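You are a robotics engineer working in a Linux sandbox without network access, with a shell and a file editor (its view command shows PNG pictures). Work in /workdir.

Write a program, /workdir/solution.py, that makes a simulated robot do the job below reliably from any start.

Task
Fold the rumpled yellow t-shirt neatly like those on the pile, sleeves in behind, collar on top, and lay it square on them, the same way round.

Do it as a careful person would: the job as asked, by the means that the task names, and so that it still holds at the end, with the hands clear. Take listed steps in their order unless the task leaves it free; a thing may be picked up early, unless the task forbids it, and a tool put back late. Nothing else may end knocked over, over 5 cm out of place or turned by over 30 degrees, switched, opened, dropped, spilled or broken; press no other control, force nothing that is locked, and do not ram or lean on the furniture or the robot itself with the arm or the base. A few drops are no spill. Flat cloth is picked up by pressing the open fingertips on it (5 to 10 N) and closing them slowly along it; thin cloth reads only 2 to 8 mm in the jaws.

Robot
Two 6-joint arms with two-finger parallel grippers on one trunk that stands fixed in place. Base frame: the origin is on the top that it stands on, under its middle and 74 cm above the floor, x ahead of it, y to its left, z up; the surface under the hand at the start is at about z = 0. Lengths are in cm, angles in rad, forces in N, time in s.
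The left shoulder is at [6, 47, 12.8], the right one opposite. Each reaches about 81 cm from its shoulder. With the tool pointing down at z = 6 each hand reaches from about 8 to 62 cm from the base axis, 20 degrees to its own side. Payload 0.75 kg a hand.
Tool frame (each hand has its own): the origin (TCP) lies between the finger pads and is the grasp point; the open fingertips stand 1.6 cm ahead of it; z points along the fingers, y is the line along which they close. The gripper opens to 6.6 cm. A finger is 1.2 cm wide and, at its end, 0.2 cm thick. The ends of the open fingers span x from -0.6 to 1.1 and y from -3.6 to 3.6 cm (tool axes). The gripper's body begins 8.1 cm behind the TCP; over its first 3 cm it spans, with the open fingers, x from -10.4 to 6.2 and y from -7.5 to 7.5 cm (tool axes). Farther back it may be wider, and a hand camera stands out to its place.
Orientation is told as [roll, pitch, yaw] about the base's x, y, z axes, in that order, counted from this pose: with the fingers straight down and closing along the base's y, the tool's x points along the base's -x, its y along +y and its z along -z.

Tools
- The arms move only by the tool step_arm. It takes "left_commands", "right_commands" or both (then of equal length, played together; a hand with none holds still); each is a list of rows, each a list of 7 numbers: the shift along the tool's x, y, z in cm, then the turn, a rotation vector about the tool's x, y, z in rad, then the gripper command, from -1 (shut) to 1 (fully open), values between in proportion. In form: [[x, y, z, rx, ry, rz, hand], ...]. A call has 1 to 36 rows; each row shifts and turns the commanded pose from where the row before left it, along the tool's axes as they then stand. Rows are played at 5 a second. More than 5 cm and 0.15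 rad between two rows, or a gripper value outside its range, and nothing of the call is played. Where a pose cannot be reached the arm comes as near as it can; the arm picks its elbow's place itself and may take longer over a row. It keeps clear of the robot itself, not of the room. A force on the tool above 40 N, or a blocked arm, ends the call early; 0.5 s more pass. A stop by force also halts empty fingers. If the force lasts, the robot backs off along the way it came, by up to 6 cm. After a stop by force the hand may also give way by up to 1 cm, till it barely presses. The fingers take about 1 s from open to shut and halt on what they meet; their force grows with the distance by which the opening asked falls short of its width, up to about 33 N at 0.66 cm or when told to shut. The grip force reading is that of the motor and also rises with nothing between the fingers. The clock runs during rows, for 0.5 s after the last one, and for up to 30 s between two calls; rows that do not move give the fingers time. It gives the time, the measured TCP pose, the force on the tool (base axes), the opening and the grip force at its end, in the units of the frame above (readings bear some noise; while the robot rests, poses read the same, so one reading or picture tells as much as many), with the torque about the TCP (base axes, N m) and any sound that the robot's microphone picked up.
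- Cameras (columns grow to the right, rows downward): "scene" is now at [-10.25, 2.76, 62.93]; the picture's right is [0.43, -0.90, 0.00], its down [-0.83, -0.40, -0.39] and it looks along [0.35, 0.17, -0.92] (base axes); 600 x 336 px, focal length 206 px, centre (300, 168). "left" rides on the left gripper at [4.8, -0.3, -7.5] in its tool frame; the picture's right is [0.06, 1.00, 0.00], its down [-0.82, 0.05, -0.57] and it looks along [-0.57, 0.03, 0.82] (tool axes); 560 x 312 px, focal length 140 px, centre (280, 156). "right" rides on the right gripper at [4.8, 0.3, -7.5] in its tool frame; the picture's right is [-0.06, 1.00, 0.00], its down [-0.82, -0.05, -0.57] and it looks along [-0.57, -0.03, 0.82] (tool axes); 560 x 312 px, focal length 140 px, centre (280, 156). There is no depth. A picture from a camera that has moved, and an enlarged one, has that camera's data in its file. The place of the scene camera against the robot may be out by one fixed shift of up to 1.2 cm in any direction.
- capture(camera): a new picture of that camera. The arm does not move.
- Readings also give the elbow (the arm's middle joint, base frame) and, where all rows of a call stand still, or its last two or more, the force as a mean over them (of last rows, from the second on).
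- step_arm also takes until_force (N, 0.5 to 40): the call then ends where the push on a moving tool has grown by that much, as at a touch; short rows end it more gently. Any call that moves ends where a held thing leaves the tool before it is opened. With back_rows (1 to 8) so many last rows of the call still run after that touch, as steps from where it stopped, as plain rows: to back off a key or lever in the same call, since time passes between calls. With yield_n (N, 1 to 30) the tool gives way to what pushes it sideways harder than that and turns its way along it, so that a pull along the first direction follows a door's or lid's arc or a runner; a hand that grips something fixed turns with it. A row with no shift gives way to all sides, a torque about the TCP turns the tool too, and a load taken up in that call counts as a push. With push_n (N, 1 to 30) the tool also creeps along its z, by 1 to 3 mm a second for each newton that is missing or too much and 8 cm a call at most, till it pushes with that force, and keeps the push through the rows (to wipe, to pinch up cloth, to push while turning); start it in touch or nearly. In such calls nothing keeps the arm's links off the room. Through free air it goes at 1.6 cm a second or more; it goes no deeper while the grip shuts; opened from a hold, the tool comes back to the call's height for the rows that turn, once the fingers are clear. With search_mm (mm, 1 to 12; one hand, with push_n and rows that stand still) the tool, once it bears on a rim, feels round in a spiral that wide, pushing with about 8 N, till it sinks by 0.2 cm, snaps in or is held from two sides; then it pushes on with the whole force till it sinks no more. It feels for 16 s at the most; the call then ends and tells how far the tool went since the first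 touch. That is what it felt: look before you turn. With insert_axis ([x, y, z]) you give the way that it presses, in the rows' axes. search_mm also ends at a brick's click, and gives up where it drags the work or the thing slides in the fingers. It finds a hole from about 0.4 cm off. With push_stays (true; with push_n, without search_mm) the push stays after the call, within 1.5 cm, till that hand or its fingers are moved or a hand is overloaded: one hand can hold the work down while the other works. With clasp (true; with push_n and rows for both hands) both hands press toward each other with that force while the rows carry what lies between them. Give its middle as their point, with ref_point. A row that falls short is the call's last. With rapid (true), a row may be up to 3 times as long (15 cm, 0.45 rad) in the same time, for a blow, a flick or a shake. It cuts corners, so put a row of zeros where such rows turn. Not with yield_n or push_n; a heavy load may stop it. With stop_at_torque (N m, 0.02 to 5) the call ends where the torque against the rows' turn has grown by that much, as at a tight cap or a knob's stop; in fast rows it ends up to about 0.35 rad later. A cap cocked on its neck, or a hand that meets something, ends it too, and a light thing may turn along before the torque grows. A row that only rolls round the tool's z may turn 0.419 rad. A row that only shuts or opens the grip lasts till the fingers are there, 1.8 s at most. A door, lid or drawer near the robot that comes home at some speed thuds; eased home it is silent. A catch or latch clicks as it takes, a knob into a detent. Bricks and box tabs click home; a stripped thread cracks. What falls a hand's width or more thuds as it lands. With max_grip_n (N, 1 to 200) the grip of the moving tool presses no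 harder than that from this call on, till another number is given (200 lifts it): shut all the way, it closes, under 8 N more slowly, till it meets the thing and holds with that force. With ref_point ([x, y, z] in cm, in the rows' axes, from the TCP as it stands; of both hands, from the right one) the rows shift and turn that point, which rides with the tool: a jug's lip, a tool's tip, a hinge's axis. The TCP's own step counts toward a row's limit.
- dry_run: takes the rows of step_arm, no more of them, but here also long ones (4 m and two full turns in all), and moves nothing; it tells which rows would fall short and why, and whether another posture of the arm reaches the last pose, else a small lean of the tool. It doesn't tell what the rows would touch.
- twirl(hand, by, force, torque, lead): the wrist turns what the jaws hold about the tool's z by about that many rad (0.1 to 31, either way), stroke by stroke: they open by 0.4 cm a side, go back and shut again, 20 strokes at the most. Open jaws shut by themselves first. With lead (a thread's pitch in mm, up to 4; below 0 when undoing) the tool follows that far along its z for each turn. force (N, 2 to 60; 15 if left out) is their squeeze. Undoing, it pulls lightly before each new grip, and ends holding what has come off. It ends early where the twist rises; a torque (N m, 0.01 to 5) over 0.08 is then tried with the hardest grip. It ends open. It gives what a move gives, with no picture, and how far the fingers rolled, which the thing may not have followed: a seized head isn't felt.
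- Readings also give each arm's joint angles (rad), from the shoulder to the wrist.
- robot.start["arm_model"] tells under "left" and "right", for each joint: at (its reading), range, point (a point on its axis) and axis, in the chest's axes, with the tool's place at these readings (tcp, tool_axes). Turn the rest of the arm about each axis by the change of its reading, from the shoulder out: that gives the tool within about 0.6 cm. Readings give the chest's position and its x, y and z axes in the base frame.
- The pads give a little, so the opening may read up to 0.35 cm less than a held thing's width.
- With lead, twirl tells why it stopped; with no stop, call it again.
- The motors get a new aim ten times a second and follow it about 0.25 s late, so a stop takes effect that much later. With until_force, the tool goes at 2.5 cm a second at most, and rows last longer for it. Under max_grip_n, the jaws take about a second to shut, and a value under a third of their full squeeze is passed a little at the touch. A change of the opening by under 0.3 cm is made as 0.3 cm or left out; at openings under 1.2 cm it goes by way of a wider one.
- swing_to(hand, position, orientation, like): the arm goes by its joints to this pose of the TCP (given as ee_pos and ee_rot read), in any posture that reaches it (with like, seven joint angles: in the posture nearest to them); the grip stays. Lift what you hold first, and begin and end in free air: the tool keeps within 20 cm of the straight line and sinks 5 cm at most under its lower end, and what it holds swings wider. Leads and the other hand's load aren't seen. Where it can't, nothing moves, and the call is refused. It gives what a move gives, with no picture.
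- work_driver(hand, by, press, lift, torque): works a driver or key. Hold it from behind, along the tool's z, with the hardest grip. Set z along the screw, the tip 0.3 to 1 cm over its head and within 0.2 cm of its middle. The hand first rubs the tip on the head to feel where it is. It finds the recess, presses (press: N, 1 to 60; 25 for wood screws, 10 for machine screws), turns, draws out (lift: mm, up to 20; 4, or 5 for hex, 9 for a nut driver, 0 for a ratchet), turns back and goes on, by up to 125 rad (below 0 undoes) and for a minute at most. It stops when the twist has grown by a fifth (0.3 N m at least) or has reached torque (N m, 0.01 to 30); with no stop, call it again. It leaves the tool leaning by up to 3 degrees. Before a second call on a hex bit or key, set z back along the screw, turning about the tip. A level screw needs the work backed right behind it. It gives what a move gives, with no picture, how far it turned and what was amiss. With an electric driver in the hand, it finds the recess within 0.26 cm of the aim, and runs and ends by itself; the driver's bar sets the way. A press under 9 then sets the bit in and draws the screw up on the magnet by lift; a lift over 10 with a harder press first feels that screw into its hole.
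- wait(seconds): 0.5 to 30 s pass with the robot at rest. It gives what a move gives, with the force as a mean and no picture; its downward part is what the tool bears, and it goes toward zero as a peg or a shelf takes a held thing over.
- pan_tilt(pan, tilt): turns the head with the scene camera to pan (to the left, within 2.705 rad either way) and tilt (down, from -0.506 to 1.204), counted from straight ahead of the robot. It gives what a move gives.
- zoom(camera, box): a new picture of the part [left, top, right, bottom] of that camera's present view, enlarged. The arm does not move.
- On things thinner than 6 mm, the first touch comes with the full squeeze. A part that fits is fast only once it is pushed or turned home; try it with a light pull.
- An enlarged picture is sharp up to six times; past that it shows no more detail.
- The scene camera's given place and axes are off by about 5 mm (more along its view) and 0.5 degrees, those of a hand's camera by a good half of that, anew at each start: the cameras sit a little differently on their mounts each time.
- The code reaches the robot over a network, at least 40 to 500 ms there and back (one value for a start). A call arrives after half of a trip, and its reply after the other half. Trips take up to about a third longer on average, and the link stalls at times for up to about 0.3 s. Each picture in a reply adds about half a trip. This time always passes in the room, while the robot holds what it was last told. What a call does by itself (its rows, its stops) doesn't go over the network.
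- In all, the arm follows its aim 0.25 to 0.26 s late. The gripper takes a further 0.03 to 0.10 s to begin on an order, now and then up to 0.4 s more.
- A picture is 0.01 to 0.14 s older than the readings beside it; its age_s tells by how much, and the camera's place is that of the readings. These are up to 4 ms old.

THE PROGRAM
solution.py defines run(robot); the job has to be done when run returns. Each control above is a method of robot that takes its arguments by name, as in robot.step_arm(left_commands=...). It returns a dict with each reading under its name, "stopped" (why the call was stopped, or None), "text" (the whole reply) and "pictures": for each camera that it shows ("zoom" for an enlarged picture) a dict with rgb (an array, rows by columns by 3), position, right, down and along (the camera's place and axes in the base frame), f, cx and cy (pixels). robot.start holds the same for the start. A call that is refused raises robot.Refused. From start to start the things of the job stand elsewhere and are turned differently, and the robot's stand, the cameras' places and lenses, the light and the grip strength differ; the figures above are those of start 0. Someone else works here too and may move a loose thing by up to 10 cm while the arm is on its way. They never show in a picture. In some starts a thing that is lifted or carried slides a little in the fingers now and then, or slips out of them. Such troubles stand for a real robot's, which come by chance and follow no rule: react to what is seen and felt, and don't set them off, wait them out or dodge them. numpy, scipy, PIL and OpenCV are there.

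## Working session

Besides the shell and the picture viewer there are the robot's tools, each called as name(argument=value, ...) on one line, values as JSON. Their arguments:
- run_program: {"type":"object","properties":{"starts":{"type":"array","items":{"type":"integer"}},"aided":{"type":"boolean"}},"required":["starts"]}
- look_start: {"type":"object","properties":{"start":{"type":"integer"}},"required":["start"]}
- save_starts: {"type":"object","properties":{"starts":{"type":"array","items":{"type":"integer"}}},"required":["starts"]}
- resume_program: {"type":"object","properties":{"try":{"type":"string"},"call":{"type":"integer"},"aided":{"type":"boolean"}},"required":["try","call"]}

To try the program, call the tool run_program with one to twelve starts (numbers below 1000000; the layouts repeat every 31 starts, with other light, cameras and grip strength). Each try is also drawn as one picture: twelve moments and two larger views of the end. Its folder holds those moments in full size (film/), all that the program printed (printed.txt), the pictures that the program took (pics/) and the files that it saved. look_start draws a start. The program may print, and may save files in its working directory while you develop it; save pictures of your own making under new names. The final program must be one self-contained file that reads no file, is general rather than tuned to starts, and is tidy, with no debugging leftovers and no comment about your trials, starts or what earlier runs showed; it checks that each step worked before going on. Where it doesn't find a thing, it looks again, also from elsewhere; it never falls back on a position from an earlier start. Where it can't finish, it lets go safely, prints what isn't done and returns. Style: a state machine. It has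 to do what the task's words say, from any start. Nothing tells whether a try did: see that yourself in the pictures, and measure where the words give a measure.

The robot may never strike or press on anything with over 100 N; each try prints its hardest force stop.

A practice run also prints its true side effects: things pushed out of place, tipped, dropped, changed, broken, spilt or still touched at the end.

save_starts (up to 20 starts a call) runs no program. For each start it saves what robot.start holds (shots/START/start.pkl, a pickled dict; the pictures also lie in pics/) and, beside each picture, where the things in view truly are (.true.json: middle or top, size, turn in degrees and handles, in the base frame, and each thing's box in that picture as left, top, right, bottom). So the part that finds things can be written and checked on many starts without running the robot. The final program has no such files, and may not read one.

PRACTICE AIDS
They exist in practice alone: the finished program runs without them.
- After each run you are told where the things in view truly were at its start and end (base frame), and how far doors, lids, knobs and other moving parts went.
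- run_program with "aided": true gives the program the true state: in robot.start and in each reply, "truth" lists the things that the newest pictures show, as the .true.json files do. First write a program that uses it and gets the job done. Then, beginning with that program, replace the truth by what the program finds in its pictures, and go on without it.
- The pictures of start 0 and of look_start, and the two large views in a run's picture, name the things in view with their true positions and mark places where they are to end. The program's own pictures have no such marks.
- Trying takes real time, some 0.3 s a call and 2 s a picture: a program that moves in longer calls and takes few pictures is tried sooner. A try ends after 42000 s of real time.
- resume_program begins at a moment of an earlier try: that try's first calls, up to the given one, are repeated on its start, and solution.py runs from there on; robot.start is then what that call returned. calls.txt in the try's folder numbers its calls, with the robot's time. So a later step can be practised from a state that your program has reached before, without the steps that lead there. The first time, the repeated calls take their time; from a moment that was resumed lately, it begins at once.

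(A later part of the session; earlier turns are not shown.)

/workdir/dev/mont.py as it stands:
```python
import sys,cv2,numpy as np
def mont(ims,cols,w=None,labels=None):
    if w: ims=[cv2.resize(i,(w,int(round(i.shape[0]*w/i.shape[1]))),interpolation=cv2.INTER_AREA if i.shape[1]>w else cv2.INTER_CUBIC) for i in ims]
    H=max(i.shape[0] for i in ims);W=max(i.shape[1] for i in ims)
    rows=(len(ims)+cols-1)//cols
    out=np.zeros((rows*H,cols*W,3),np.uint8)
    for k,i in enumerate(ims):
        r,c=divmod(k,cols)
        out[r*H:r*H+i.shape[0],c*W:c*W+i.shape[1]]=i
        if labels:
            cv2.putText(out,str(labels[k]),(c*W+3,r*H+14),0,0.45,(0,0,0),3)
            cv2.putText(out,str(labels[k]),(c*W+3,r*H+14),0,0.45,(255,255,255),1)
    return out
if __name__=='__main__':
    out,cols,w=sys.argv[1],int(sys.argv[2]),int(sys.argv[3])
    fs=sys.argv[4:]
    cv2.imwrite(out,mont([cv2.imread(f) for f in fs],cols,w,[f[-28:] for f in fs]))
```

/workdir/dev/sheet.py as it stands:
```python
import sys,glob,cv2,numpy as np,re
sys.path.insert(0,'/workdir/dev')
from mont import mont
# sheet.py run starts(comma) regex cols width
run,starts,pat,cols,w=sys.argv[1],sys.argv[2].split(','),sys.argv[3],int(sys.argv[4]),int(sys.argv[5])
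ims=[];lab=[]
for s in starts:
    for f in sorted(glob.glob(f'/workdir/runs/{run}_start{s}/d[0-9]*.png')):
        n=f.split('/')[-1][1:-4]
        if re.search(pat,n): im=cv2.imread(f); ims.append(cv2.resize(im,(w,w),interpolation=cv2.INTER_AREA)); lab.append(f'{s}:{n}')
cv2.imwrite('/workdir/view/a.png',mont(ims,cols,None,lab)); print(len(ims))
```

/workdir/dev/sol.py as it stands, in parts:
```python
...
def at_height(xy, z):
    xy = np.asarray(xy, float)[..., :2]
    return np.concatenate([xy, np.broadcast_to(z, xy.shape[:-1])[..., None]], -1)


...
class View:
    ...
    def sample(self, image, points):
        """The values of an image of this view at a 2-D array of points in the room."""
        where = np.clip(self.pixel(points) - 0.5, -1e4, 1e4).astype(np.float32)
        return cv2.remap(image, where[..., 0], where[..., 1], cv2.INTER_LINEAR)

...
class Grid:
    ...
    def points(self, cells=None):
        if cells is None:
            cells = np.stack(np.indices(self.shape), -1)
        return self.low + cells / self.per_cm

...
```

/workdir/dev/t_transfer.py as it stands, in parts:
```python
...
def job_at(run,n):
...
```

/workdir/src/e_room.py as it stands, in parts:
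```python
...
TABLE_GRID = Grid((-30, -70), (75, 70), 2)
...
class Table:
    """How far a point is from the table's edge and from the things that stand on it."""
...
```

View /workdir/view/a.png

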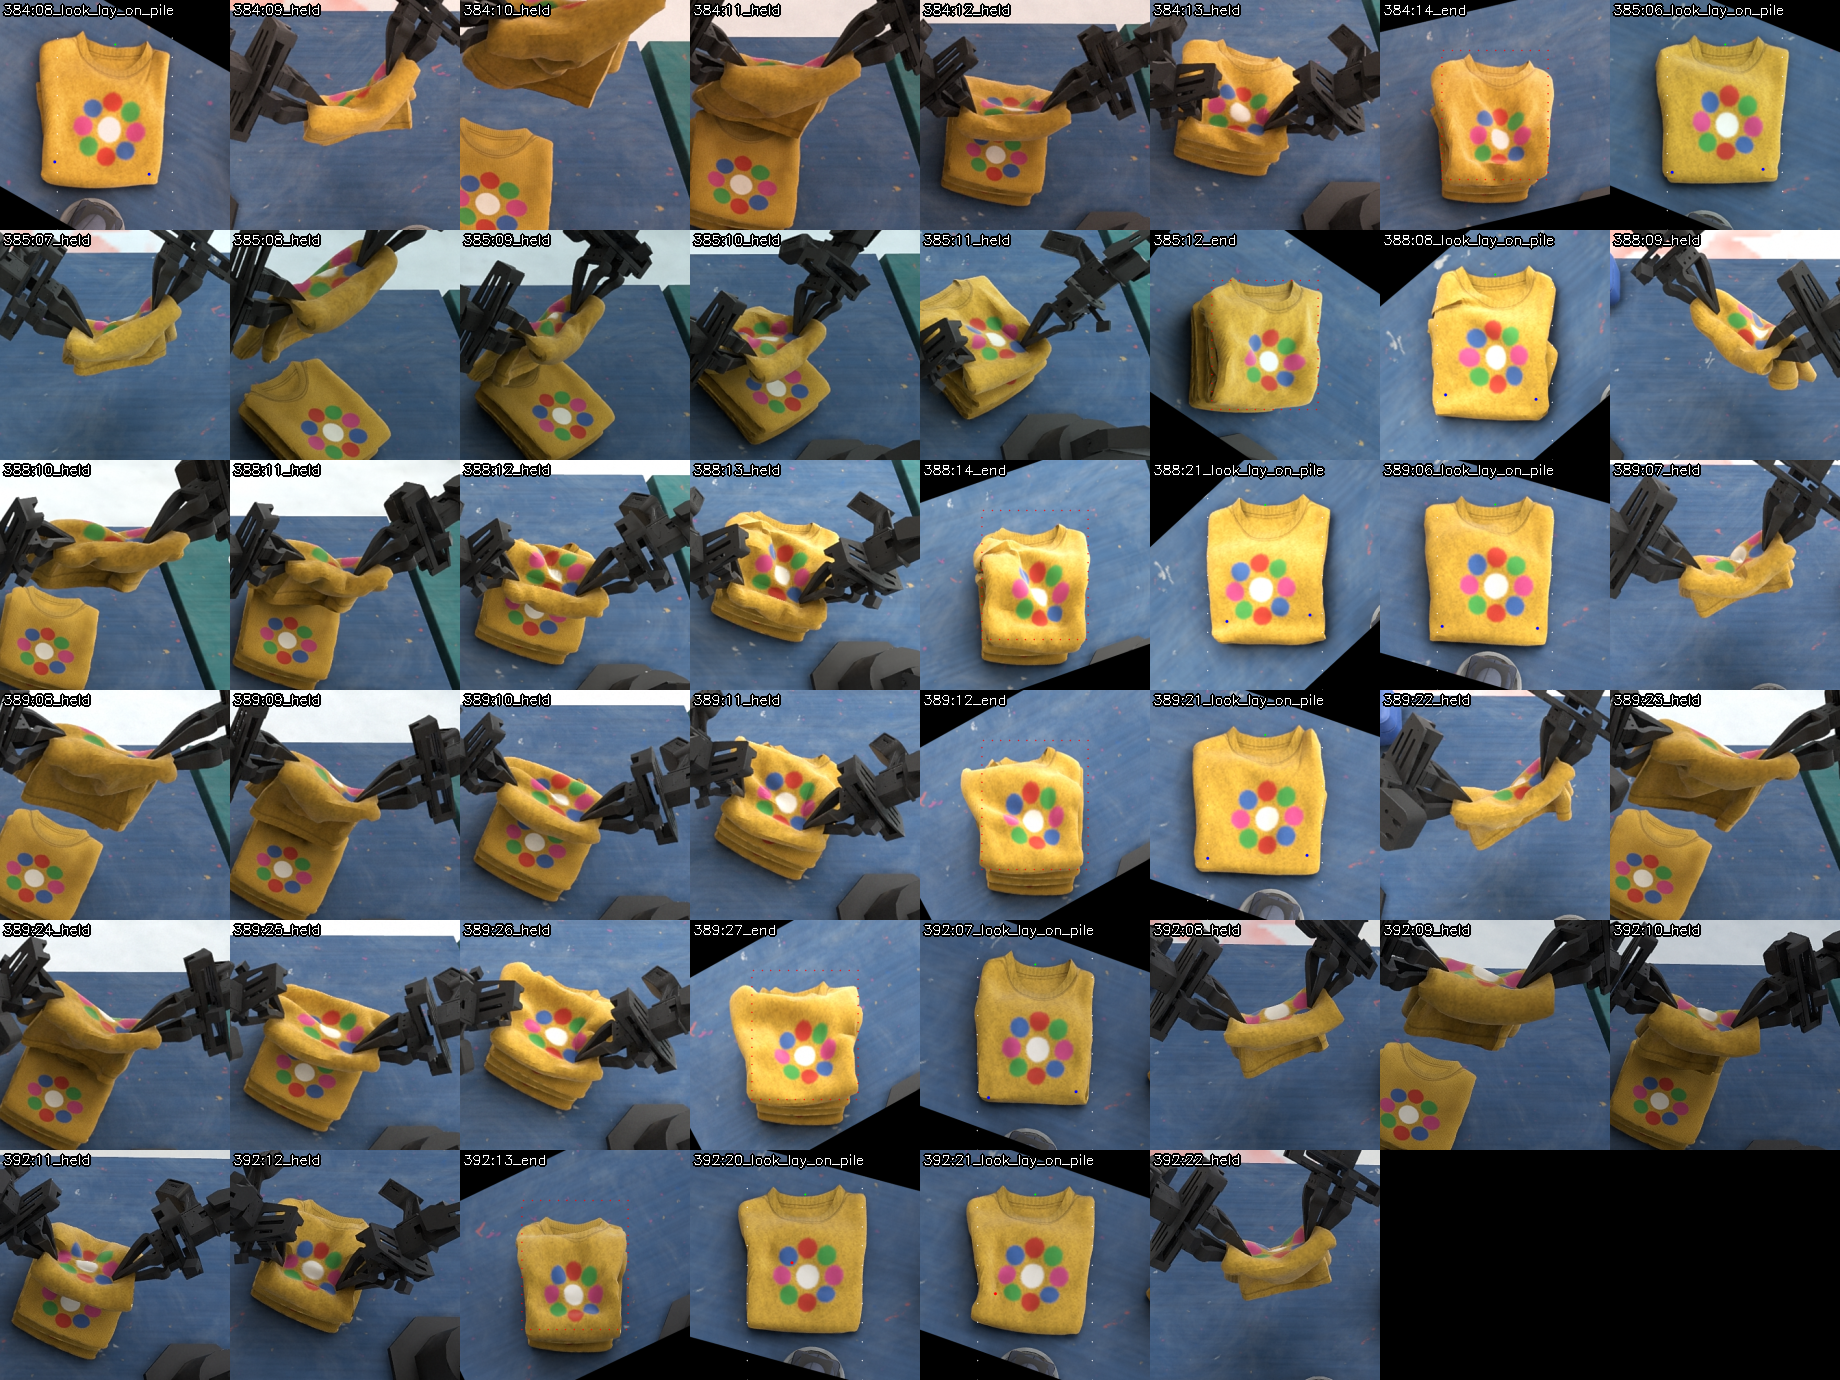

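```bash
cd /workdir && cat > /tmp/t382.py <<'EOF'
import sys; sys.path.insert(0,'/workdir/dev')
from t_transfer import *
run='/workdir/runs/036_start382'
j=job_at(run,151); e=j.eyes; t0=e.table; t1=Table(e.overview)
ims=[]
for t in (t0,t1):
    im=e.overview.sample(e.overview.rgb,at_height(TABLE_GRID.points(),0.0)).copy()
    im[~t.top.mask]//=3; im[t.things.mask]=(255,0,0); ims.append(cv2.resize(im,None,fx=2,fy=2))
cv2.imwrite('/workdir/view/a.png',np.hstack(ims)[...,::-1])
EOF
python /tmp/t382.py; sed -n 215,316p src/e_room.py
```

```text
            lines = laid(NECKLINE * scale, necks, direction([mark.angle + twist]))
            likeness = self.silhouette.grid.pick(self.seams, lines).mean(1)
            found.append((likeness.max(), lines[likeness.argmax(), len(NECKLINE) // 2]))
        return max(found, key=lambda entry: entry[0])

    def neck(self, angle):
        """The frame at the neck of a folded shirt that points about this way, or None."""
        if self.print_middle is None:
            return None
        frame = Frame(self.print_middle, angle)
        outline = frame.local(self.silhouette.outline)
        frame = frame.moved((0, outline[farthest(outline, 1, 1, 0)[0], 1] + 0.3))
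        collar = self.collar_above_print(8)
        if collar is not None and np.linalg.norm(collar.origin - frame.origin) < 3.5:
            return frame.moved(frame.local(collar.origin) * (0.6, 1))
        return frame

    def neck_opposite(self, hems):
        """The frame at the neck as told by the print and a hem that fits with its place, or None."""
        for doubt, hem, _ in hems if self.print_middle is not None else ():
            if doubt < 6 and np.linalg.norm((hem.local(self.print_middle) - (0, LENGTH - PRINT_DEPTH)) / (3.5, 4)) < 1:
                return self.neck(hem.angle)
        return None

    def trunk(self, neck, open_side=0):
        return Trunk(self.silhouette.outline, self.plain, neck, open_side)


class Eyes:
    """The scene camera and what it has shown of the pile and the table."""

    PAN, TILT = 0.0, 1.2
    PILE_MARGIN = 1.2

    def __init__(self, robot):
        self.robot = robot
        self.correction, self.calibrated = np.zeros(6), False
        self.overview = self.pile = self.table = None

    def turn_head(self, pan=PAN, tilt=TILT):
        self.robot.pan_tilt(pan=pan, tilt=tilt)

    def capture(self):
        self.overview = View(self.robot.capture(camera="scene")["pictures"]["scene"], self.correction)
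        return self.overview

    def enlarge(self, points, margin):
        """The raw picture of the part of the view that holds these points."""
        around = np.reshape(points, (-1, 1, 3)) + margin * np.array([(1, 1, 0), (1, -1, 0), (-1, 1, 0), (-1, -1, 0)])
        pixels = self.overview.pixel(around.reshape(-1, 3))
        size = np.array(self.overview.rgb.shape[1::-1])
        low = np.clip(pixels.min(0), 0, size - 20)
        high = np.clip(pixels.max(0), low + 20, size)
        return self.robot.zoom(camera="scene", box=[*low.tolist(), *high.tolist()])["pictures"]["zoom"]

    def close_up(self, points, margin):
        return View(self.enlarge(points, margin), self.correction)

    def find_pile(self, tolerance=0.8):
        """Looks for the pile in the newest overview, near where it was; keeps the last sighting if it is covered."""
        found = [fit_pile(self.overview, *pair) for pair in top_of_pile(self.overview)]
        found = [(pile, error) for pile, error in found if self.pile is None or pile.shift_from(self.pile) < 18]
        pile, error = min(found, key=lambda entry: entry[1], default=(None, math.inf))
        if error < tolerance:
            self.pile = pile
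        return error

    def shadow(self, corners, grid, height):
        """The part of a level plane that shows in line with the body between these corners."""
        corners = self.overview.on_plane(self.overview.pixel(corners), height * UP, UP)
        return Region(grid, grid.filled(cv2.convexHull(corners[:, :2].astype(np.float32))[:, 0]))

    def behind_pile(self, margin):
        return self.shadow(self.pile.corners(margin), TABLE_GRID, CLOTH_HEIGHT)

    def _cloth(self, view, grid, height, beside_pile=True):
        mask = yellow(view.rgb) & ~(view.covered_by(self.pile.corners(self.PILE_MARGIN)) & beside_pile)
        mask = view.sample(255 * mask.astype(np.uint8), at_height(grid.points(), height)) > 127
        return patches(opened(mask, 3), 30 * grid.per_cm ** 2)

    def find_shirt(self, height=CLOTH_HEIGHT):
        """The shirt beside the pile, or None if the newest overview does not show it."""
        rough = self._cloth(self.overview, TABLE_GRID, height)
        if not rough:
            return None
        points = TABLE_GRID.points()[rough[0]]
        view = self.close_up(at_height(points[::7], 0.0), 4)
        grid = Grid(points.min(0) - 8, points.max(0) + 8, 6)
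        fine = self._cloth(view, grid, height)
        if not fine:
            return None
        silhouette = Region(grid, fine[0])
        room = np.minimum(self.behind_pile(self.PILE_MARGIN).distance(silhouette.outline),
                          -self.table.top.distance(silhouette.outline))
        return Sight(view, silhouette, room > 0.6, height)

    def look_at_pile(self, height):
        """The whole pile as it shows with a shirt on it whose top lies at this height, or None."""
        middle = self.pile.frame.origin
        view, grid = self.close_up(at_height(middle, height), 18), Grid(middle - 24, middle + 24, 6)
        cloth = self._cloth(view, grid, height, beside_pile=False)
        return Sight(view, Region(grid, cloth[0]), None, height) if cloth else None
```

View /workdir/view/a.png

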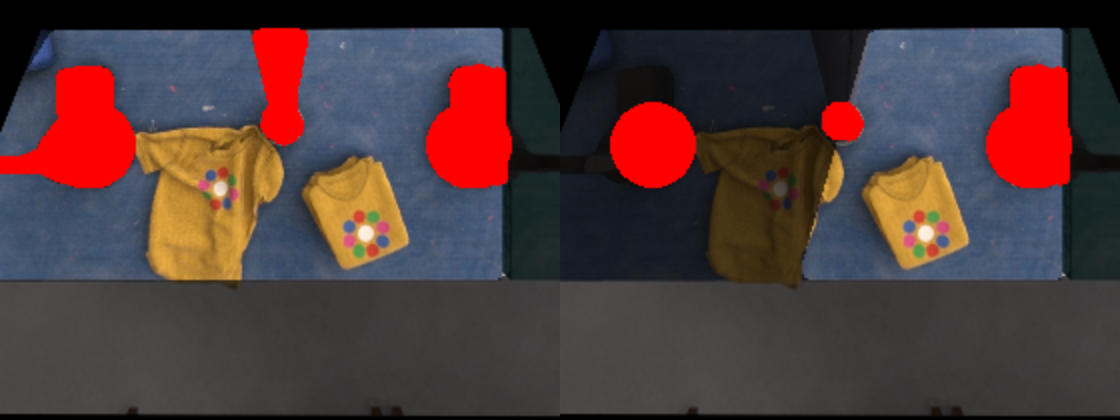

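```bash
cd /workdir && python dev/sheet.py 036 394,395 'look|_end|setback' 7 262; grep -n 'look area\|side -\?1:\|plan \[' runs/036_start394/log.txt | cut -c1-260; grep -n 'press\|plan \[' runs/036_start395/log.txt | cut -c1-420 | sed -n 5,14p
```

```text
23
6:[12] 10s/26 look area 356 print 0 collar 0.32 none hems [52.7]
9:   plan [6.5, 8.0] 0.3 ['left', ([34.0, 17.0], 38)] {'l': [(-64, 20), (-64, 72), (-54, 12)]} 0.1s
15:   plan [6.3, 18.1] 0.9 [([43.0, 5.0], 158), Diagonal(held=(-24.5, -10.2), way=1)] {'l': [(-54, 12), (-9, 60), (-9, 12)], 'r': [(52, 35), (77, 36), (77, 12)]} 0.4s
19:[37] 60s/1148 look area 963 print 2 collar 0.22 up hems [5.5, 16.9]
23:   plan [132.4, 11.5] 1.7 [([35.0, 6.0], 0)] {'r': [(72, 50), (39, 48), (39, 24)], 'l': [(-39, 15), (-72, 24), (-72, 12)]} 0.4s
28:     side 1: 0.66 len 42.0 side(r 0.06 s 0.02) hem(r 0.19 s -0.04) print 1.1 wr 10 shoulder -2.5
29:     side -1: 0.72 len 41.9 side(r 0.25 s 0.08) hem(r 0.26 s -0.12) print 1.2 wr 10 shoulder -2.1
30:[52] 89s/1466 look area 1325 print 57 collar 0.16 up hems [3.4, 28.0]
34:   plan [5.7, 5.7, 4.9, 51.1] 2.8 [-1, ([33.0, 10.0], 15), 'right'] {'l': [(0, 10), (8, 36), (8, 60), (15, 12)], 'r': [(20, 35), (28, 60), (28, 12), (35, 12)]} 1.6s
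46:[71] 124s/1910 look area 818 print 60 | len 43.5 top 1.9 hem(r 0.07 s -0.13) side-1(11.3..10.2 r 0.16 b 0.3) side1(8.5..7.4 r 0.10 b 0.2) print [ -1.4 -14.8] wr 1
50:   plan [2.1, 9.9] 1.7 [1, ([33.0, 13.0], 22), 'right'] {'l': [(10, 35), (17, 60), (17, 12), (13, 12)], 'r': [(20, 0), (27, 12), (27, 48), (23, 12)]} 0.6s
62:[90] 155s/2311 look area 667 print 59 | len 43.3 top 2.2 hem(r 0.03 s -0.18) side-1(9.4..7.4 r 0.28 b 0.4) side1(7.5..5.5 r 0.94 b 2.5) print [ -2.  -13.6] wr 1
66:   plan [1.9, 135.3] 1.5 [-1, ([33.0, 10.0], 15), 'right'] {'l': [(25, 0), (9, 36), (9, 60), (15, 12)], 'r': [(25, 15), (9, 60), (9, 12), (15, 12)]} 0.5s
78:     side 1: no len 25.2 side(r 0.12 s -0.25) hem(r 3.34 s -1.76) print 3.1 wr 0 shoulder -0.6
79:     side -1: no len 27.3 side(r 0.08 s 0.25) hem(r 2.58 s 1.32) print -6.2 wr 3 shoulder -0.5
80:[109] 188s/2775 look area 701 print 62 | len 42.7 top 2.3 hem(r 1.81 s 0.61) side-1(8.5..6.5 r 0.19 b 0.7) side1(10.1..8.1 r 1.24 b 0.7) print [ -1.2 -14.7] wr 3
84:   plan [3.9, 11.3] 0.4 ['left', ([34.0, 17.0], 38)] {'l': [(-65, 20), (-65, 72), (-55, 12)]} 0.1s
90:   plan [3.7, 15.6] 0.7 [([43.0, 13.0], 165), Diagonal(held=(6.5, -4.2), way=1)] {'l': [(-55, 12), (-14, 48), (-14, 12)], 'r': [(48, 20), (79, 48), (79, 12)]} 0.3s
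94:[136] 238s/3527 look area 585 print 0 collar 0.27 none hems [10.2, 13.5]
97:   plan [3.4, 7.6] 1.8 [([33.0, 6.0], 142)] {'l': [(16, 5), (-18, 24), (-18, 36)], 'r': [(26, 20), (53, 72), (52, 12)]} 0.3s
102:[156] 275s/4030 look area 1014 print 56 collar 0.30 up hems [3.5, 5.0]
106:   plan [3.2, 40.8] 1.7 [([31.0, 12.0], 158)] {'l': [(28, 5), (4, 84), (4, 12)], 'r': [(87, 20), (92, 72), (92, 12)]} 0.3s
111:[171] 304s/4403 look area 1073 print 43 collar 0.37 up hems [1.8, 9.5]
115:   plan [3.4, 65.9] 1.4 [([33.0, 6.0], 142)] {'l': [(-103, 10), (-67, 36), (-68, 36)], 'r': [(67, 15), (53, 72), (52, 12)]} 0.3s
120:[187] 335s/4667 look area 1145 print 47 collar 0.41 none hems [0.4, 10.0]
123:   plan [4.4, 48.0] 3.0 [([33.0, 6.0], 142)] {'l': [(-85, 50), (-68, 36), (-68, 36)], 'r': [(55, 10), (52, 72), (52, 12)]} 0.4s
128:[203] 366s/4952 look area 1148 print 49 collar 0.38 up hems [0.9, 11.1]
132:   plan [6.5, 8.0] 0.3 ['left', ([34.0, 17.0], 38)] {'l': [(-53, 10), (-53, 72), (-53, 12)]} 0.1s
138:   plan [6.3, 18.1] 0.5 [([43.0, 5.0], 158), Diagonal(held=(-24.5, -10.2), way=1)] {'l': [(-53, 12), (-29, 60), (-29, 12)], 'r': [(39, 5), (62, 36), (62, 12)]} 0.4s
142:[227] 410s/5505 look area 849 print 41 collar 0.39 none hems [1.4, 25.6]
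145:   plan [3.9, 3.1] 2.3 [([33.0, 6.0], -7)] {'r': [(15, 10), (-17, 72), (-18, 0)], 'l': [(-5, 10), (-107, 72), (-107, 12)]} 0.8s
150:[242] 440s/5781 look area 1199 print 53 collar 0.39 none hems [1.8, 7.9]
153:   plan [49.4, 3.1] 1.8 [([33.0, 6.0], -7)] {'r': [(106, 10), (103, 72), (102, 12)], 'l': [(-94, 10), (-87, 72), (-87, 12)]} 0.4s
158:     side 1: no len 40.1 side(r 0.35 s -0.03) hem(r 0.12 s 0.11) print 2.6 wr 15 shoulder -1.0
159:     side -1: no len 40.2 side(r 0.10 s -0.06) hem(r 0.26 s 0.14) print 3.1 wr 19 shoulder 0.9
160:[259] 474s/6094 look area 1168 print 54 collar 0.38 up hems [1.4, 4.1]
21:   plan [244.4, 208.4] 0.9 [([18.0, -16.0], 165), Diagonal(held=(24.5, -10.2), way=-1)] {'r': [(40, 12), (23, 12), (73, 12)], 'l': [(-64, 25), (-91, 48), (-91, 24)]} 0.3s
22:     press l r=63 tilt=25 z2.3 F4>z0.8 F10>z0.8 F10 e[-0.3 -0.5] W0.48>z0.9 F-3 e[-0.4  1. ] W0.22 11s
31:   plan [318.2, 160.4] 4.0 [([17.0, -22.0], -7)] {'r': [(179, 20), (160, 24), (150, 12)], 'l': [(-103, 50), (-52, 72), (-52, 36)]} 0.4s
90:     press r r=16 tilt=20 z2.9 F3>z2.0 F4>z2.0 F3>z2.0 F3>z2.0 F2>z1.9 F-1 e[ 0.5 -0.2] W0.00>z4.4 F-4 e[ 0.3 -0.8] W0.00>z5.0 F-4>z3.1 F4>z2.0 F3>z1.9 F3>z1.9 F3>z1.9 F3>z1.8 F-1 e[ 0.2 -0.1] W0.00>z4.3 F-4 e[ 0.8 -0.8] W0.00>z5.1 F-5>z3.1 F3>z1.9 F3>z1.8 F2>z1.8 F4>z1.9 F3>z1.8 F1 e[ 0.3 -0.3] W0.00>z4.2 F-5 e[ 0.8 -0.5] W0.00 85s
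91:     press l r=70 tilt=50 z2.3 F3>z0.9 F11>z0.9 F10>z0.9 F12>z0.9 F12>z0.9 F11 e[-0.5 -0.3] W0.30>z1.0 F-4 e[-0.7  0.7] W0.30>z1.3 F-3 e[-0.6  0.7] W0.30>z1.3 F-2 e[-0.6  0.7] W0.30>z1.3 F-2 e[-0.6  0.7] W0.30>z1.4 F-3 e[-0.6  0.7] W0.30>z1.4 F-2 e[-0.6  0.7] W0.30>z1.4 F-2 e[-0.6  0.7] W0.30>z1.5 F-1 e[-0.6  0.6] W0.30>z1.5 F-2 e[-0.6  0.6] W0.30>z1.6 F-1 e[-0.6  0.7] W0.30>z1.6 F-1 e[-0.6  0.7] W0.30>z1.6 F-0 e[
102:   plan [320.2, 160.7] 4.0 [([17.0, -22.0], -7)] {'r': [(179, 20), (159, 24), (149, 12)], 'l': [(-103, 50), (-42, 72), (-42, 36)]} 0.3s
157:     press r r=16 tilt=20 z2.9 F3>z2.2 F5>z1.9 F3>z1.9 F4>z1.9 F4>z1.9 F2>z1.8 F2 e[ 0.4 -0.4] W0.00>z4.2 F-5 e[ 0.6 -0.6] W0.00>z5.1 F-4>z3.1 F3>z1.8 F4>z1.8 F4>z1.8 F3>z1.8 F2>z1.8 F1 e[ 0.2 -0.2] W0.00>z4.2 F-6 e[ 0.8 -0.7] W0.00>z5.0 F-5>z2.9 F3>z1.9 F3>z1.9 F3>z1.9 F3>z1.9 F3>z1.8 F1 e[ 0.3 -0.2] W0.00>z4.3 F-5 e[ 0.7 -0.6] W0.00 82s
158:     press l r=70 tilt=50 z2.1 F3>z1.3 F2>z0.9 F10>z0.9 F13>z0.9 F10>z0.9 F11>z0.9 F12 e[-0.6 -0.3] W0.30>z1.0 F-3 e[-0.8  0.6] W0.30>z1.2 F-2 e[-0.7  0.6] W0.30>z1.2 F-2 e[-0.7  0.6] W0.30>z1.2 F-3 e[-0.7  0.6] W0.30>z1.3 F-2 e[-0.7  0.6] W0.30>z1.3 F-2 e[-0.7  0.6] W0.30>z1.3 F-2 e[-0.7  0.6] W0.30>z1.3 F-1 e[-0.7  0.6] W0.30>z1.4 F-1 e[-0.7  0.6] W0.30>z1.5 F-1 e[-0.7  0.6] W0.30>z1.5 F-1 e[-0.7  0.6] W0.30>z1
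169:   plan [190.1, 207.1] 2.7 ['right', ([25.0, -31.0], -60)] {'r': [(8, 10), (38, 72), (38, 12)]} 0.3s
177:     press r r=53 tilt=10 z2.6 F3>z2.0 F2>z1.9 F3>z1.9 F3>z1.9 F3 12s
```

View /workdir/view/a.png

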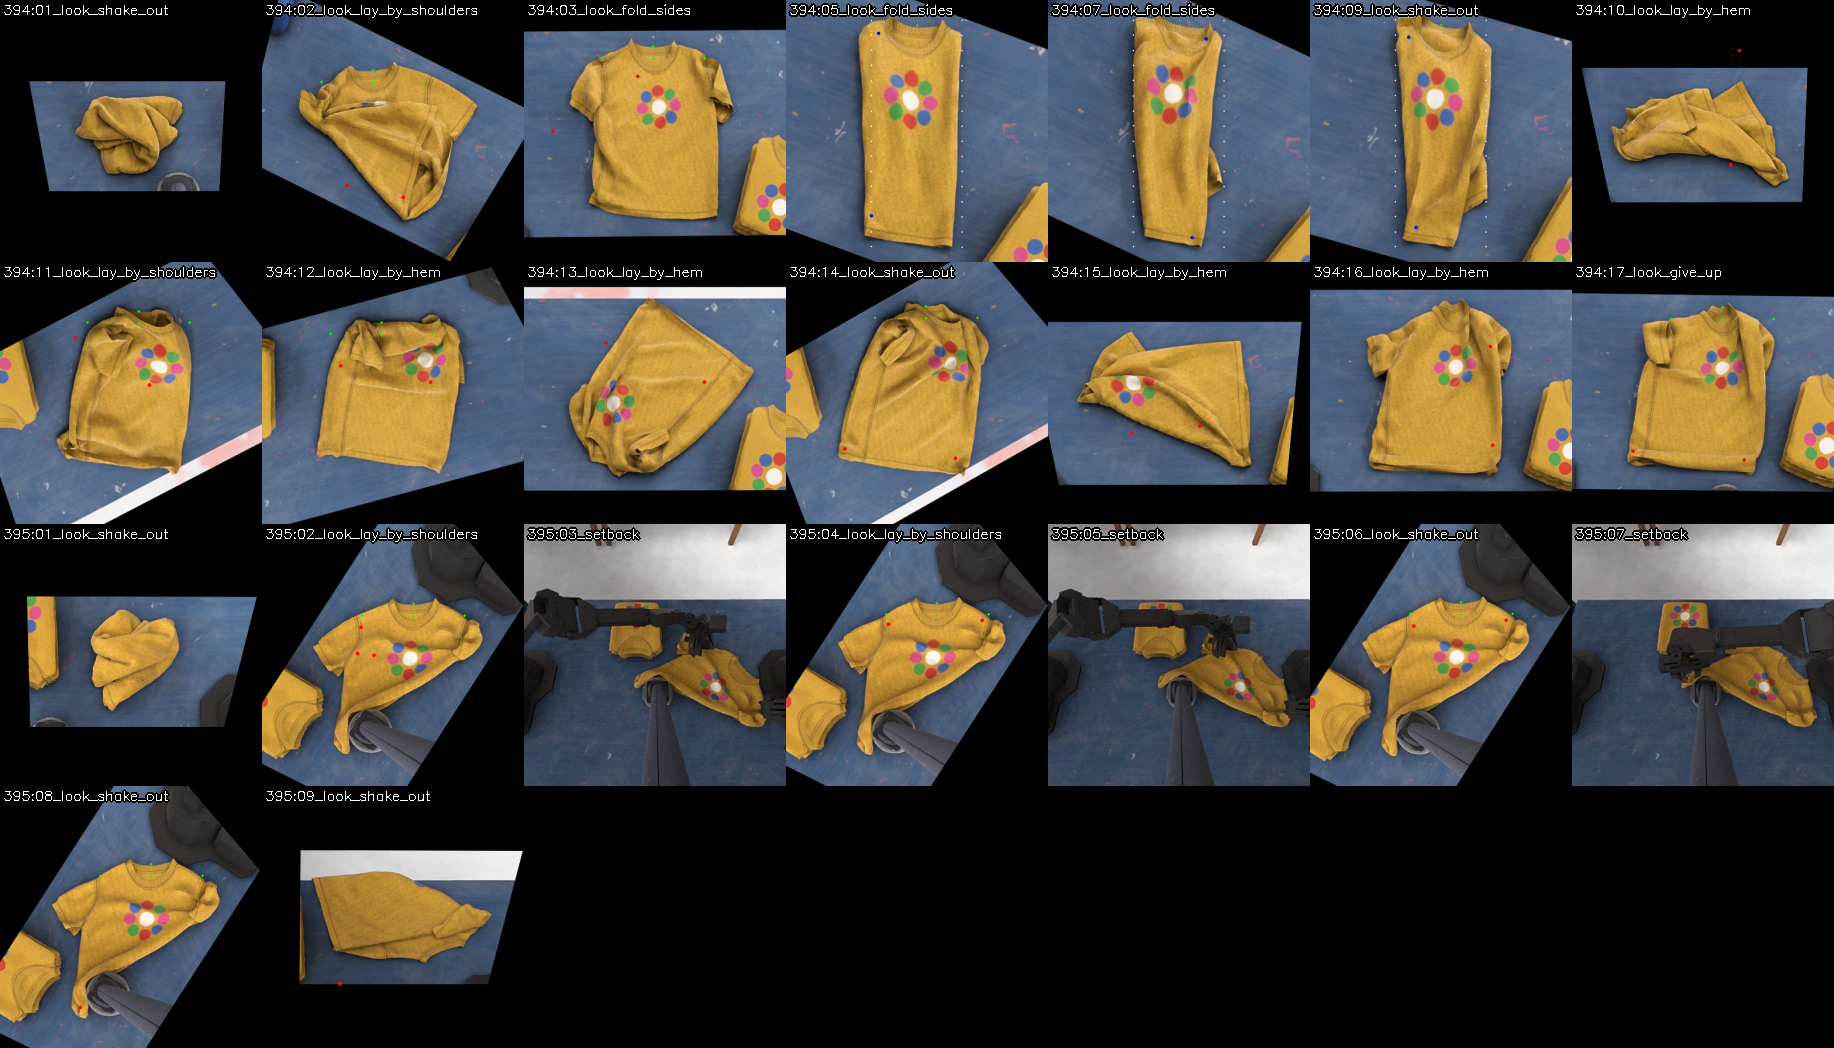

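```bash
cd /workdir && cat > /tmp/resh.py <<'EOF'
import glob,re
ab={'SHAKE_OUT':'sh','LAY_BY_SHOULDERS':'ls','LAY_BY_HEM':'lh','FOLD_SIDES':'FAN','FOLD_FIRST_SIDE':'F1','TAKE_OFF_PILE':'off','RECOVER':'rec','GIVE_UP':'end','FOLD_IN_HALF':'half','LAY_ON_PILE':'pile','CHECK_PILE':'chk','DONE':'DONE','SHIFT_PACKET':'shift'}
for f in sorted(glob.glob('/workdir/runs/0[23][0-9]_start*/log.txt')):
    b,s=re.search(r'(\d+)_start(\d+)',f).groups()
    if int(b)<27 or int(s)%31 in(1,3,10,18,23): continue
    seq=[]
    for l in open(f):
        m=re.match(r'\[\d+\] \d+s/\d+ ([A-Z_]+)$',l.strip())
        if m and m[1] in ab: seq.append(ab[m[1]])
        m=re.search(r'far end \[(.*?)\]',l)
        if m: seq[-1]+='(%s)'%m[1]
        m=re.search(r'Diagonal\(held=\((.*?),.*way=(-?1)',l)
        if m: seq[-1]+={'-24.5':'L','24.5':'R'}.get(m[1],'c')+m[2]
    k=[i for i,x in enumerate(seq) if x.startswith(('sh(','off'))]
    if len(k)>1: print(b,s,'L%d'%(int(s)%31),' '.join(seq))
EOF
python /tmp/resh.py; cat src/g_hands.py | sed -n 1,150p
```

```text
031 100 L7 sh(44.1) ls FAN half ls ls lh ls sh(47.4) end
031 106 L13 sh(44.1) ls FAN FAN half pile rec chk off rec sh(50.9) end
031 109 L16 sh(43.9) ls FAN half pile chk off rec chk off rec chk off rec chk end
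031 123 L30 sh(40.2) ls FAN half pile chk off ls end
032 126 L2 sh(42.6) ls FAN half sh(29.9)(43.6) ls lh end
032 131 L7 sh(45.5) ls FAN half sh(42.0) sh(43.3) ls sh rec end
032 146 L22 sh(41.7) ls FAN FAN half sh(44.5) sh(47.4) end
032 149 L25 sh(42.7) ls rec sh(33.6)(38.3) sh(46.7) ls ls end
032 152 L28 sh(41.7) ls FAN half sh(30.4)(39.0) ls rec end
033 160 L5 sh(42.7)L1 ls FAN half sh(46.9)c1 lh lh ls lh FAN half shift pile chk DONE
033 162 L7 sh(45.2)L1 ls FAN half sh(38.8)(39.3)(38.6)R-1 lh ls end
033 167 L12 sh(42.4)L1 ls FAN half pile chk off(41.2)c1 lh ls FAN half pile chk end
033 171 L16 sh(45.9)L1 ls FAN half pile chk off(43.4)c1 lh FAN half pile chk end
033 172 L17 sh(41.9)L1 ls lh FAN half pile chk off(42.6)c1 lh ls lh end
033 176 L21 sh(42.6)L1 ls FAN FAN half sh(44.3)c1 lh ls lh FAN half pile chk DONE
033 177 L22 sh(40.6)L1 ls FAN half pile pile sh(38.7)(39.2)(41.1)R-1 end
034 316 L6 sh(44.4)L1 ls FAN sh(45.5)c1 lh ls lh FAN end
034 326 L16 sh(45.6)L1 ls FAN half pile sh(43.6)c1 lh ls lh end
035 345 L4 sh(42.6)L1 ls FAN sh(40.5)c1 lh ls lh FAN half pile sh(43.5)c-1 lh FAN half shift pile pile
035 347 L6 sh(44.6)L1 ls lh FAN half pile pile chk off(47.7)c1 lh ls lh FAN half pile pile pile chk DONE
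035 358 L17 sh(41.5)L1 ls FAN half pile chk off(45.9)c1 lh FAN FAN FAN sh(42.0)c-1 lh FAN FAN end
035 361 L20 sh(45.1)L1 ls lh FAN half pile chk off(44.9)c1 lh FAN half pile pile chk end
035 363 L22 sh(40.1)L1 ls FAN FAN FAN half sh(39.6)c1 sh rec sh(40.6)L1 sh(36.1)(37.3)R-1 lh sh(39.4)(38.1)R-1 ls lh end
036 388 L16 sh(44.0)L1 ls FAN FAN half pile chk off(43.2)c1 lh ls lh FAN half pile
036 389 L17 sh(42.1)L1 ls FAN half pile chk off(45.8)c1 lh FAN FAN FAN half pile chk end
036 392 L20 sh(42.3)L1 ls lh FAN half pile chk off(42.6)c1 lh ls FAN half shift pile pile
036 394 L22 sh(39.9)L1 ls FAN FAN FAN sh(39.1)c1 lh ls lh lh sh(40.6)L1 lh lh end


# ---------------------------------------------------------------- handling cloth

class Hands:
    """Pinches cloth, carries it and lets go of it."""

    TRAVEL_HEIGHT, HOVER_HEIGHT, TRIAL_LIFT = 13.0, 2.6, 2.8
    PINCH_FORCE, SPREAD_FORCE, DRIFT = 8.6, 4.0, 0.4
    SCOOP_FORCE, SCOOP_BIAS, ROCK = 9.0, 0.01, 0.3
    LAYER, PACKET_LAYERS, RELIEF = 0.078, 8, ((34, 44), (0.18, 0.0))
    REST = {side: outward(side, (33, 47 * SIGN[side], 24), 0.0) for side in SIDES}

    def __init__(self, arms):
        self.arms, self.relief = arms, 0.0

    def _route(self, side, point, axes):
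        """A way to a pose above the things on the table, turning the wrist the way that is free."""
        start, start_axes = self.arms.aim[side]
        start = at_height(start, max(start[2], self.TRAVEL_HEIGHT))
        end = at_height(point, max(point[2] + 2, self.TRAVEL_HEIGHT) if point[2] < self.TRAVEL_HEIGHT else point[2])
        middle = (start + end) / 2
        middle[0] = max(middle[0], min(20.0, 34.0 - abs(middle[1])))
        middle += detour(side, middle)
        twists = [wrapped(yaw_of(each) - bearing(side, place)) for place, each in ((start, start_axes), (end, axes))]
        lean = (lean_of(start_axes) + lean_of(axes)) / 2
        halfway = turn(lean) @ tool_axes(bearing(side, middle) + sum(twists) / 2, 0.0)
        return [(start, start_axes), (middle, halfway), (end, axes), (point, axes)]

    def go(self, poses, openings=None):
        self.arms.move({side: self._route(side, *pose) for side, pose in poses.items()}, openings=openings)

    def park(self):
        """Takes the hands out of the camera's view, keeping most of their twist."""
        poses = {}
        for side in SIDES:
            (point, axes), rest = self.arms.aim[side], self.REST[side][0]
            if np.linalg.norm(point - rest) > 1:
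                twist = np.clip(wrapped(yaw_of(axes) - bearing(side, point)), -1.6, 1.6)
                poses[side] = rest, tool_axes(bearing(side, rest) + twist, 0.0)
        if poses:
            self.go(poses)

    def pinch(self, poses, opening, both_layers=()):
        """Pinches cloth up into a ridge and lifts that a little; a hand that gets too little tries again, wider and harder.

        The hands named in both_layers need the shirt's front and its back in the ridge.
        """
        arms = self.arms
        for attempt in range(3):
            hover = {side: (point + self.HOVER_HEIGHT * UP, axes) for side, (point, axes) in poses.items()}
            if attempt:
                self.set_down({side: point[2] for side, (point, _) in poses.items()})
                self.spread_and_let_go(poses, opening)
                opening = min(opening + 1.0, FULL_OPENING)
                arms.move({side: [pose] for side, pose in hover.items()}, 2.0, dict.fromkeys(poses, opening))
            else:
                self.go(hover, dict.fromkeys(poses, opening))
            self._touch({side: point for side, (point, _) in poses.items()})
            self._press(poses, self.PINCH_FORCE + 1.5 * attempt)
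            arms.work_fingers(dict.fromkeys(poses, 0.0), 3 + round(opening / 2))
            arms.flush()
            arms.queue({side: [(at_height(arms.aim[side][0], arms.place(side)[2] + self.TRIAL_LIFT), None)] for side in poses}, 1.5)
            arms.pause(poses, 1)
            arms.flush()
            poses = {side: pose for side, pose in poses.items()
                     if not arms.holds_cloth(side) or side in both_layers and arms.width(side) < 3 * self.LAYER}
            if not poses:
                return
        if not all(map(arms.holds_cloth, poses)):
            raise Setback("the fingers did not catch the cloth")

    @staticmethod
    def _fingers(axes):
        """For a tool that is rolled over a crease: the way from its lower finger to the upper one, and into the cloth."""
        upwards = np.sign(axes[2, 1]) * axes[:, 1]
        return upwards, unit(at_height(upwards + axes[:, 2], 0.0))

    def scoop(self, side, point, axes):
        """Pins folded cloth at a point with the inner finger, while the outer one sweeps its edge up against it.

        The hand first rocks from one finger to the other to feel at which roll both bear. It rolls on
        as they close, so that the outer one stays on the table, and ends with the given axes. Near the
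        shoulder, and after a jam, that finger is relieved, for there friction draws it into the table.
        Tells whether the hand holds all the layers.
        """
        arms = self.arms
        upwards = self._fingers(axes)[0]
        away, last_roll = unit(np.cross(UP, upwards)), math.asin(upwards[2])

        def posed(gap, roll):
            rolled = turn((last_roll - min(roll, last_roll)) * away) @ axes
            return point - gap / 2 * self._fingers(rolled)[0], rolled

        start, rolled = posed(FULL_OPENING, self.ROCK)
        self.go({side: (start + (self.HOVER_HEIGHT + 2.5) * UP, rolled)}, {side: FULL_OPENING})
        arms.move({side: [(start + (self.HOVER_HEIGHT + 1) * UP, None)]})
        self._touch({side: start + (1.7 + 0.85 * abs(axes[2, 0])) * UP})
        heights, aims = [], []
        for roll in (self.ROCK, 0.0):
            arms.queue({side: [(arms.aim[side][0], posed(FULL_OPENING, roll)[1])]})
            self._press([side], self.SCOOP_FORCE)
            arms.flush()
            heights.append(arms.place(side)[2])
            aims.append(arms.aim[side][0])
        level = np.clip(self.ROCK / 2 + (heights[1] - heights[0]) / FULL_OPENING + self.SCOOP_BIAS, 0.05, self.ROCK)
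        offset = aims[0] - (self.ROCK - level) * FULL_OPENING / 2 * UP - posed(FULL_OPENING, level)[0]
        thickness = 0.3 + 1.1 * self.PACKET_LAYERS * self.LAYER
        relief = self.relief + np.interp(np.linalg.norm((point - SHOULDER[side])[:2]), *self.RELIEF)
        for gap in np.linspace(FULL_OPENING, 1.0, 9):
            place, rolled = posed(gap, level + math.asin((thickness - relief) / gap) - math.asin(thickness / FULL_OPENING))
            arms.queue({side: [(place + offset, rolled)]}, openings={side: gap})
        for _ in range(2):
            arms.work_fingers({side: 0.0}, 2)
        try:
            arms.flush()
        except Setback:
            self.relief = min(self.relief + 0.15, 0.45)
            raise
        return arms.holds_cloth(side) and arms.width(side) > (self.PACKET_LAYERS - 1) * self.LAYER

    def slide_out(self, sides):
        """Opens the upper fingers and draws the lower ones out from under the creases."""
        ways = {side: self._fingers(self.arms.aim[side][1]) for side in sides}
        self.arms.work_fingers(dict.fromkeys(sides, 1.6), 2, {side: 0.5 * upwards for side, (upwards, _) in ways.items()})
        self.arms.pause(sides, 1)
        self.arms.work_fingers(dict.fromkeys(sides, 4.0), 4,
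                               {side: 1.4 * upwards - 4.5 * inwards + 1.2 * UP for side, (upwards, inwards) in ways.items()})
        self._lift_off(sides)

    def _touch(self, points):
        """Lowers the hovering fingertips onto the cloth, allowing for their lag and their drift from the shoulder."""
        arms = self.arms
        points = {side: point - at_height(self.DRIFT * direction(bearing(side, point)), 0.0) for side, point in points.items()}
        if max(np.linalg.norm(arms.lag(side)[:2]) for side in points) > 1.0:
            arms.move({side: [(at_height(point - arms.lag(side), arms.aim[side][0][2] - 0.7), None)]
                       for side, point in points.items()})
        arms.move({side: [(point - arms.lag(side) + rise * UP, None) for rise in (0.9, -0.1 - 5 * give(side, point))]
                   for side, point in points.items()}, 1.5)

    def _press(self, sides, force):
        """Feels its way down till the fingertips bear on something, and queues the rest of the push."""
        arms = self.arms
        for attempt in range(4):
            arms.queue({side: [(arms.aim[side][0] - UP * np.clip(
                (force - arms.push(side)) * give(side, arms.aim[side][0]), -0.3, 1.0), None)] for side in sides})
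            if attempt == 3 or all(arms.push(side) > 0.35 * force for side in sides):
                return arms.pause(sides, 1)
            arms.flush()
```

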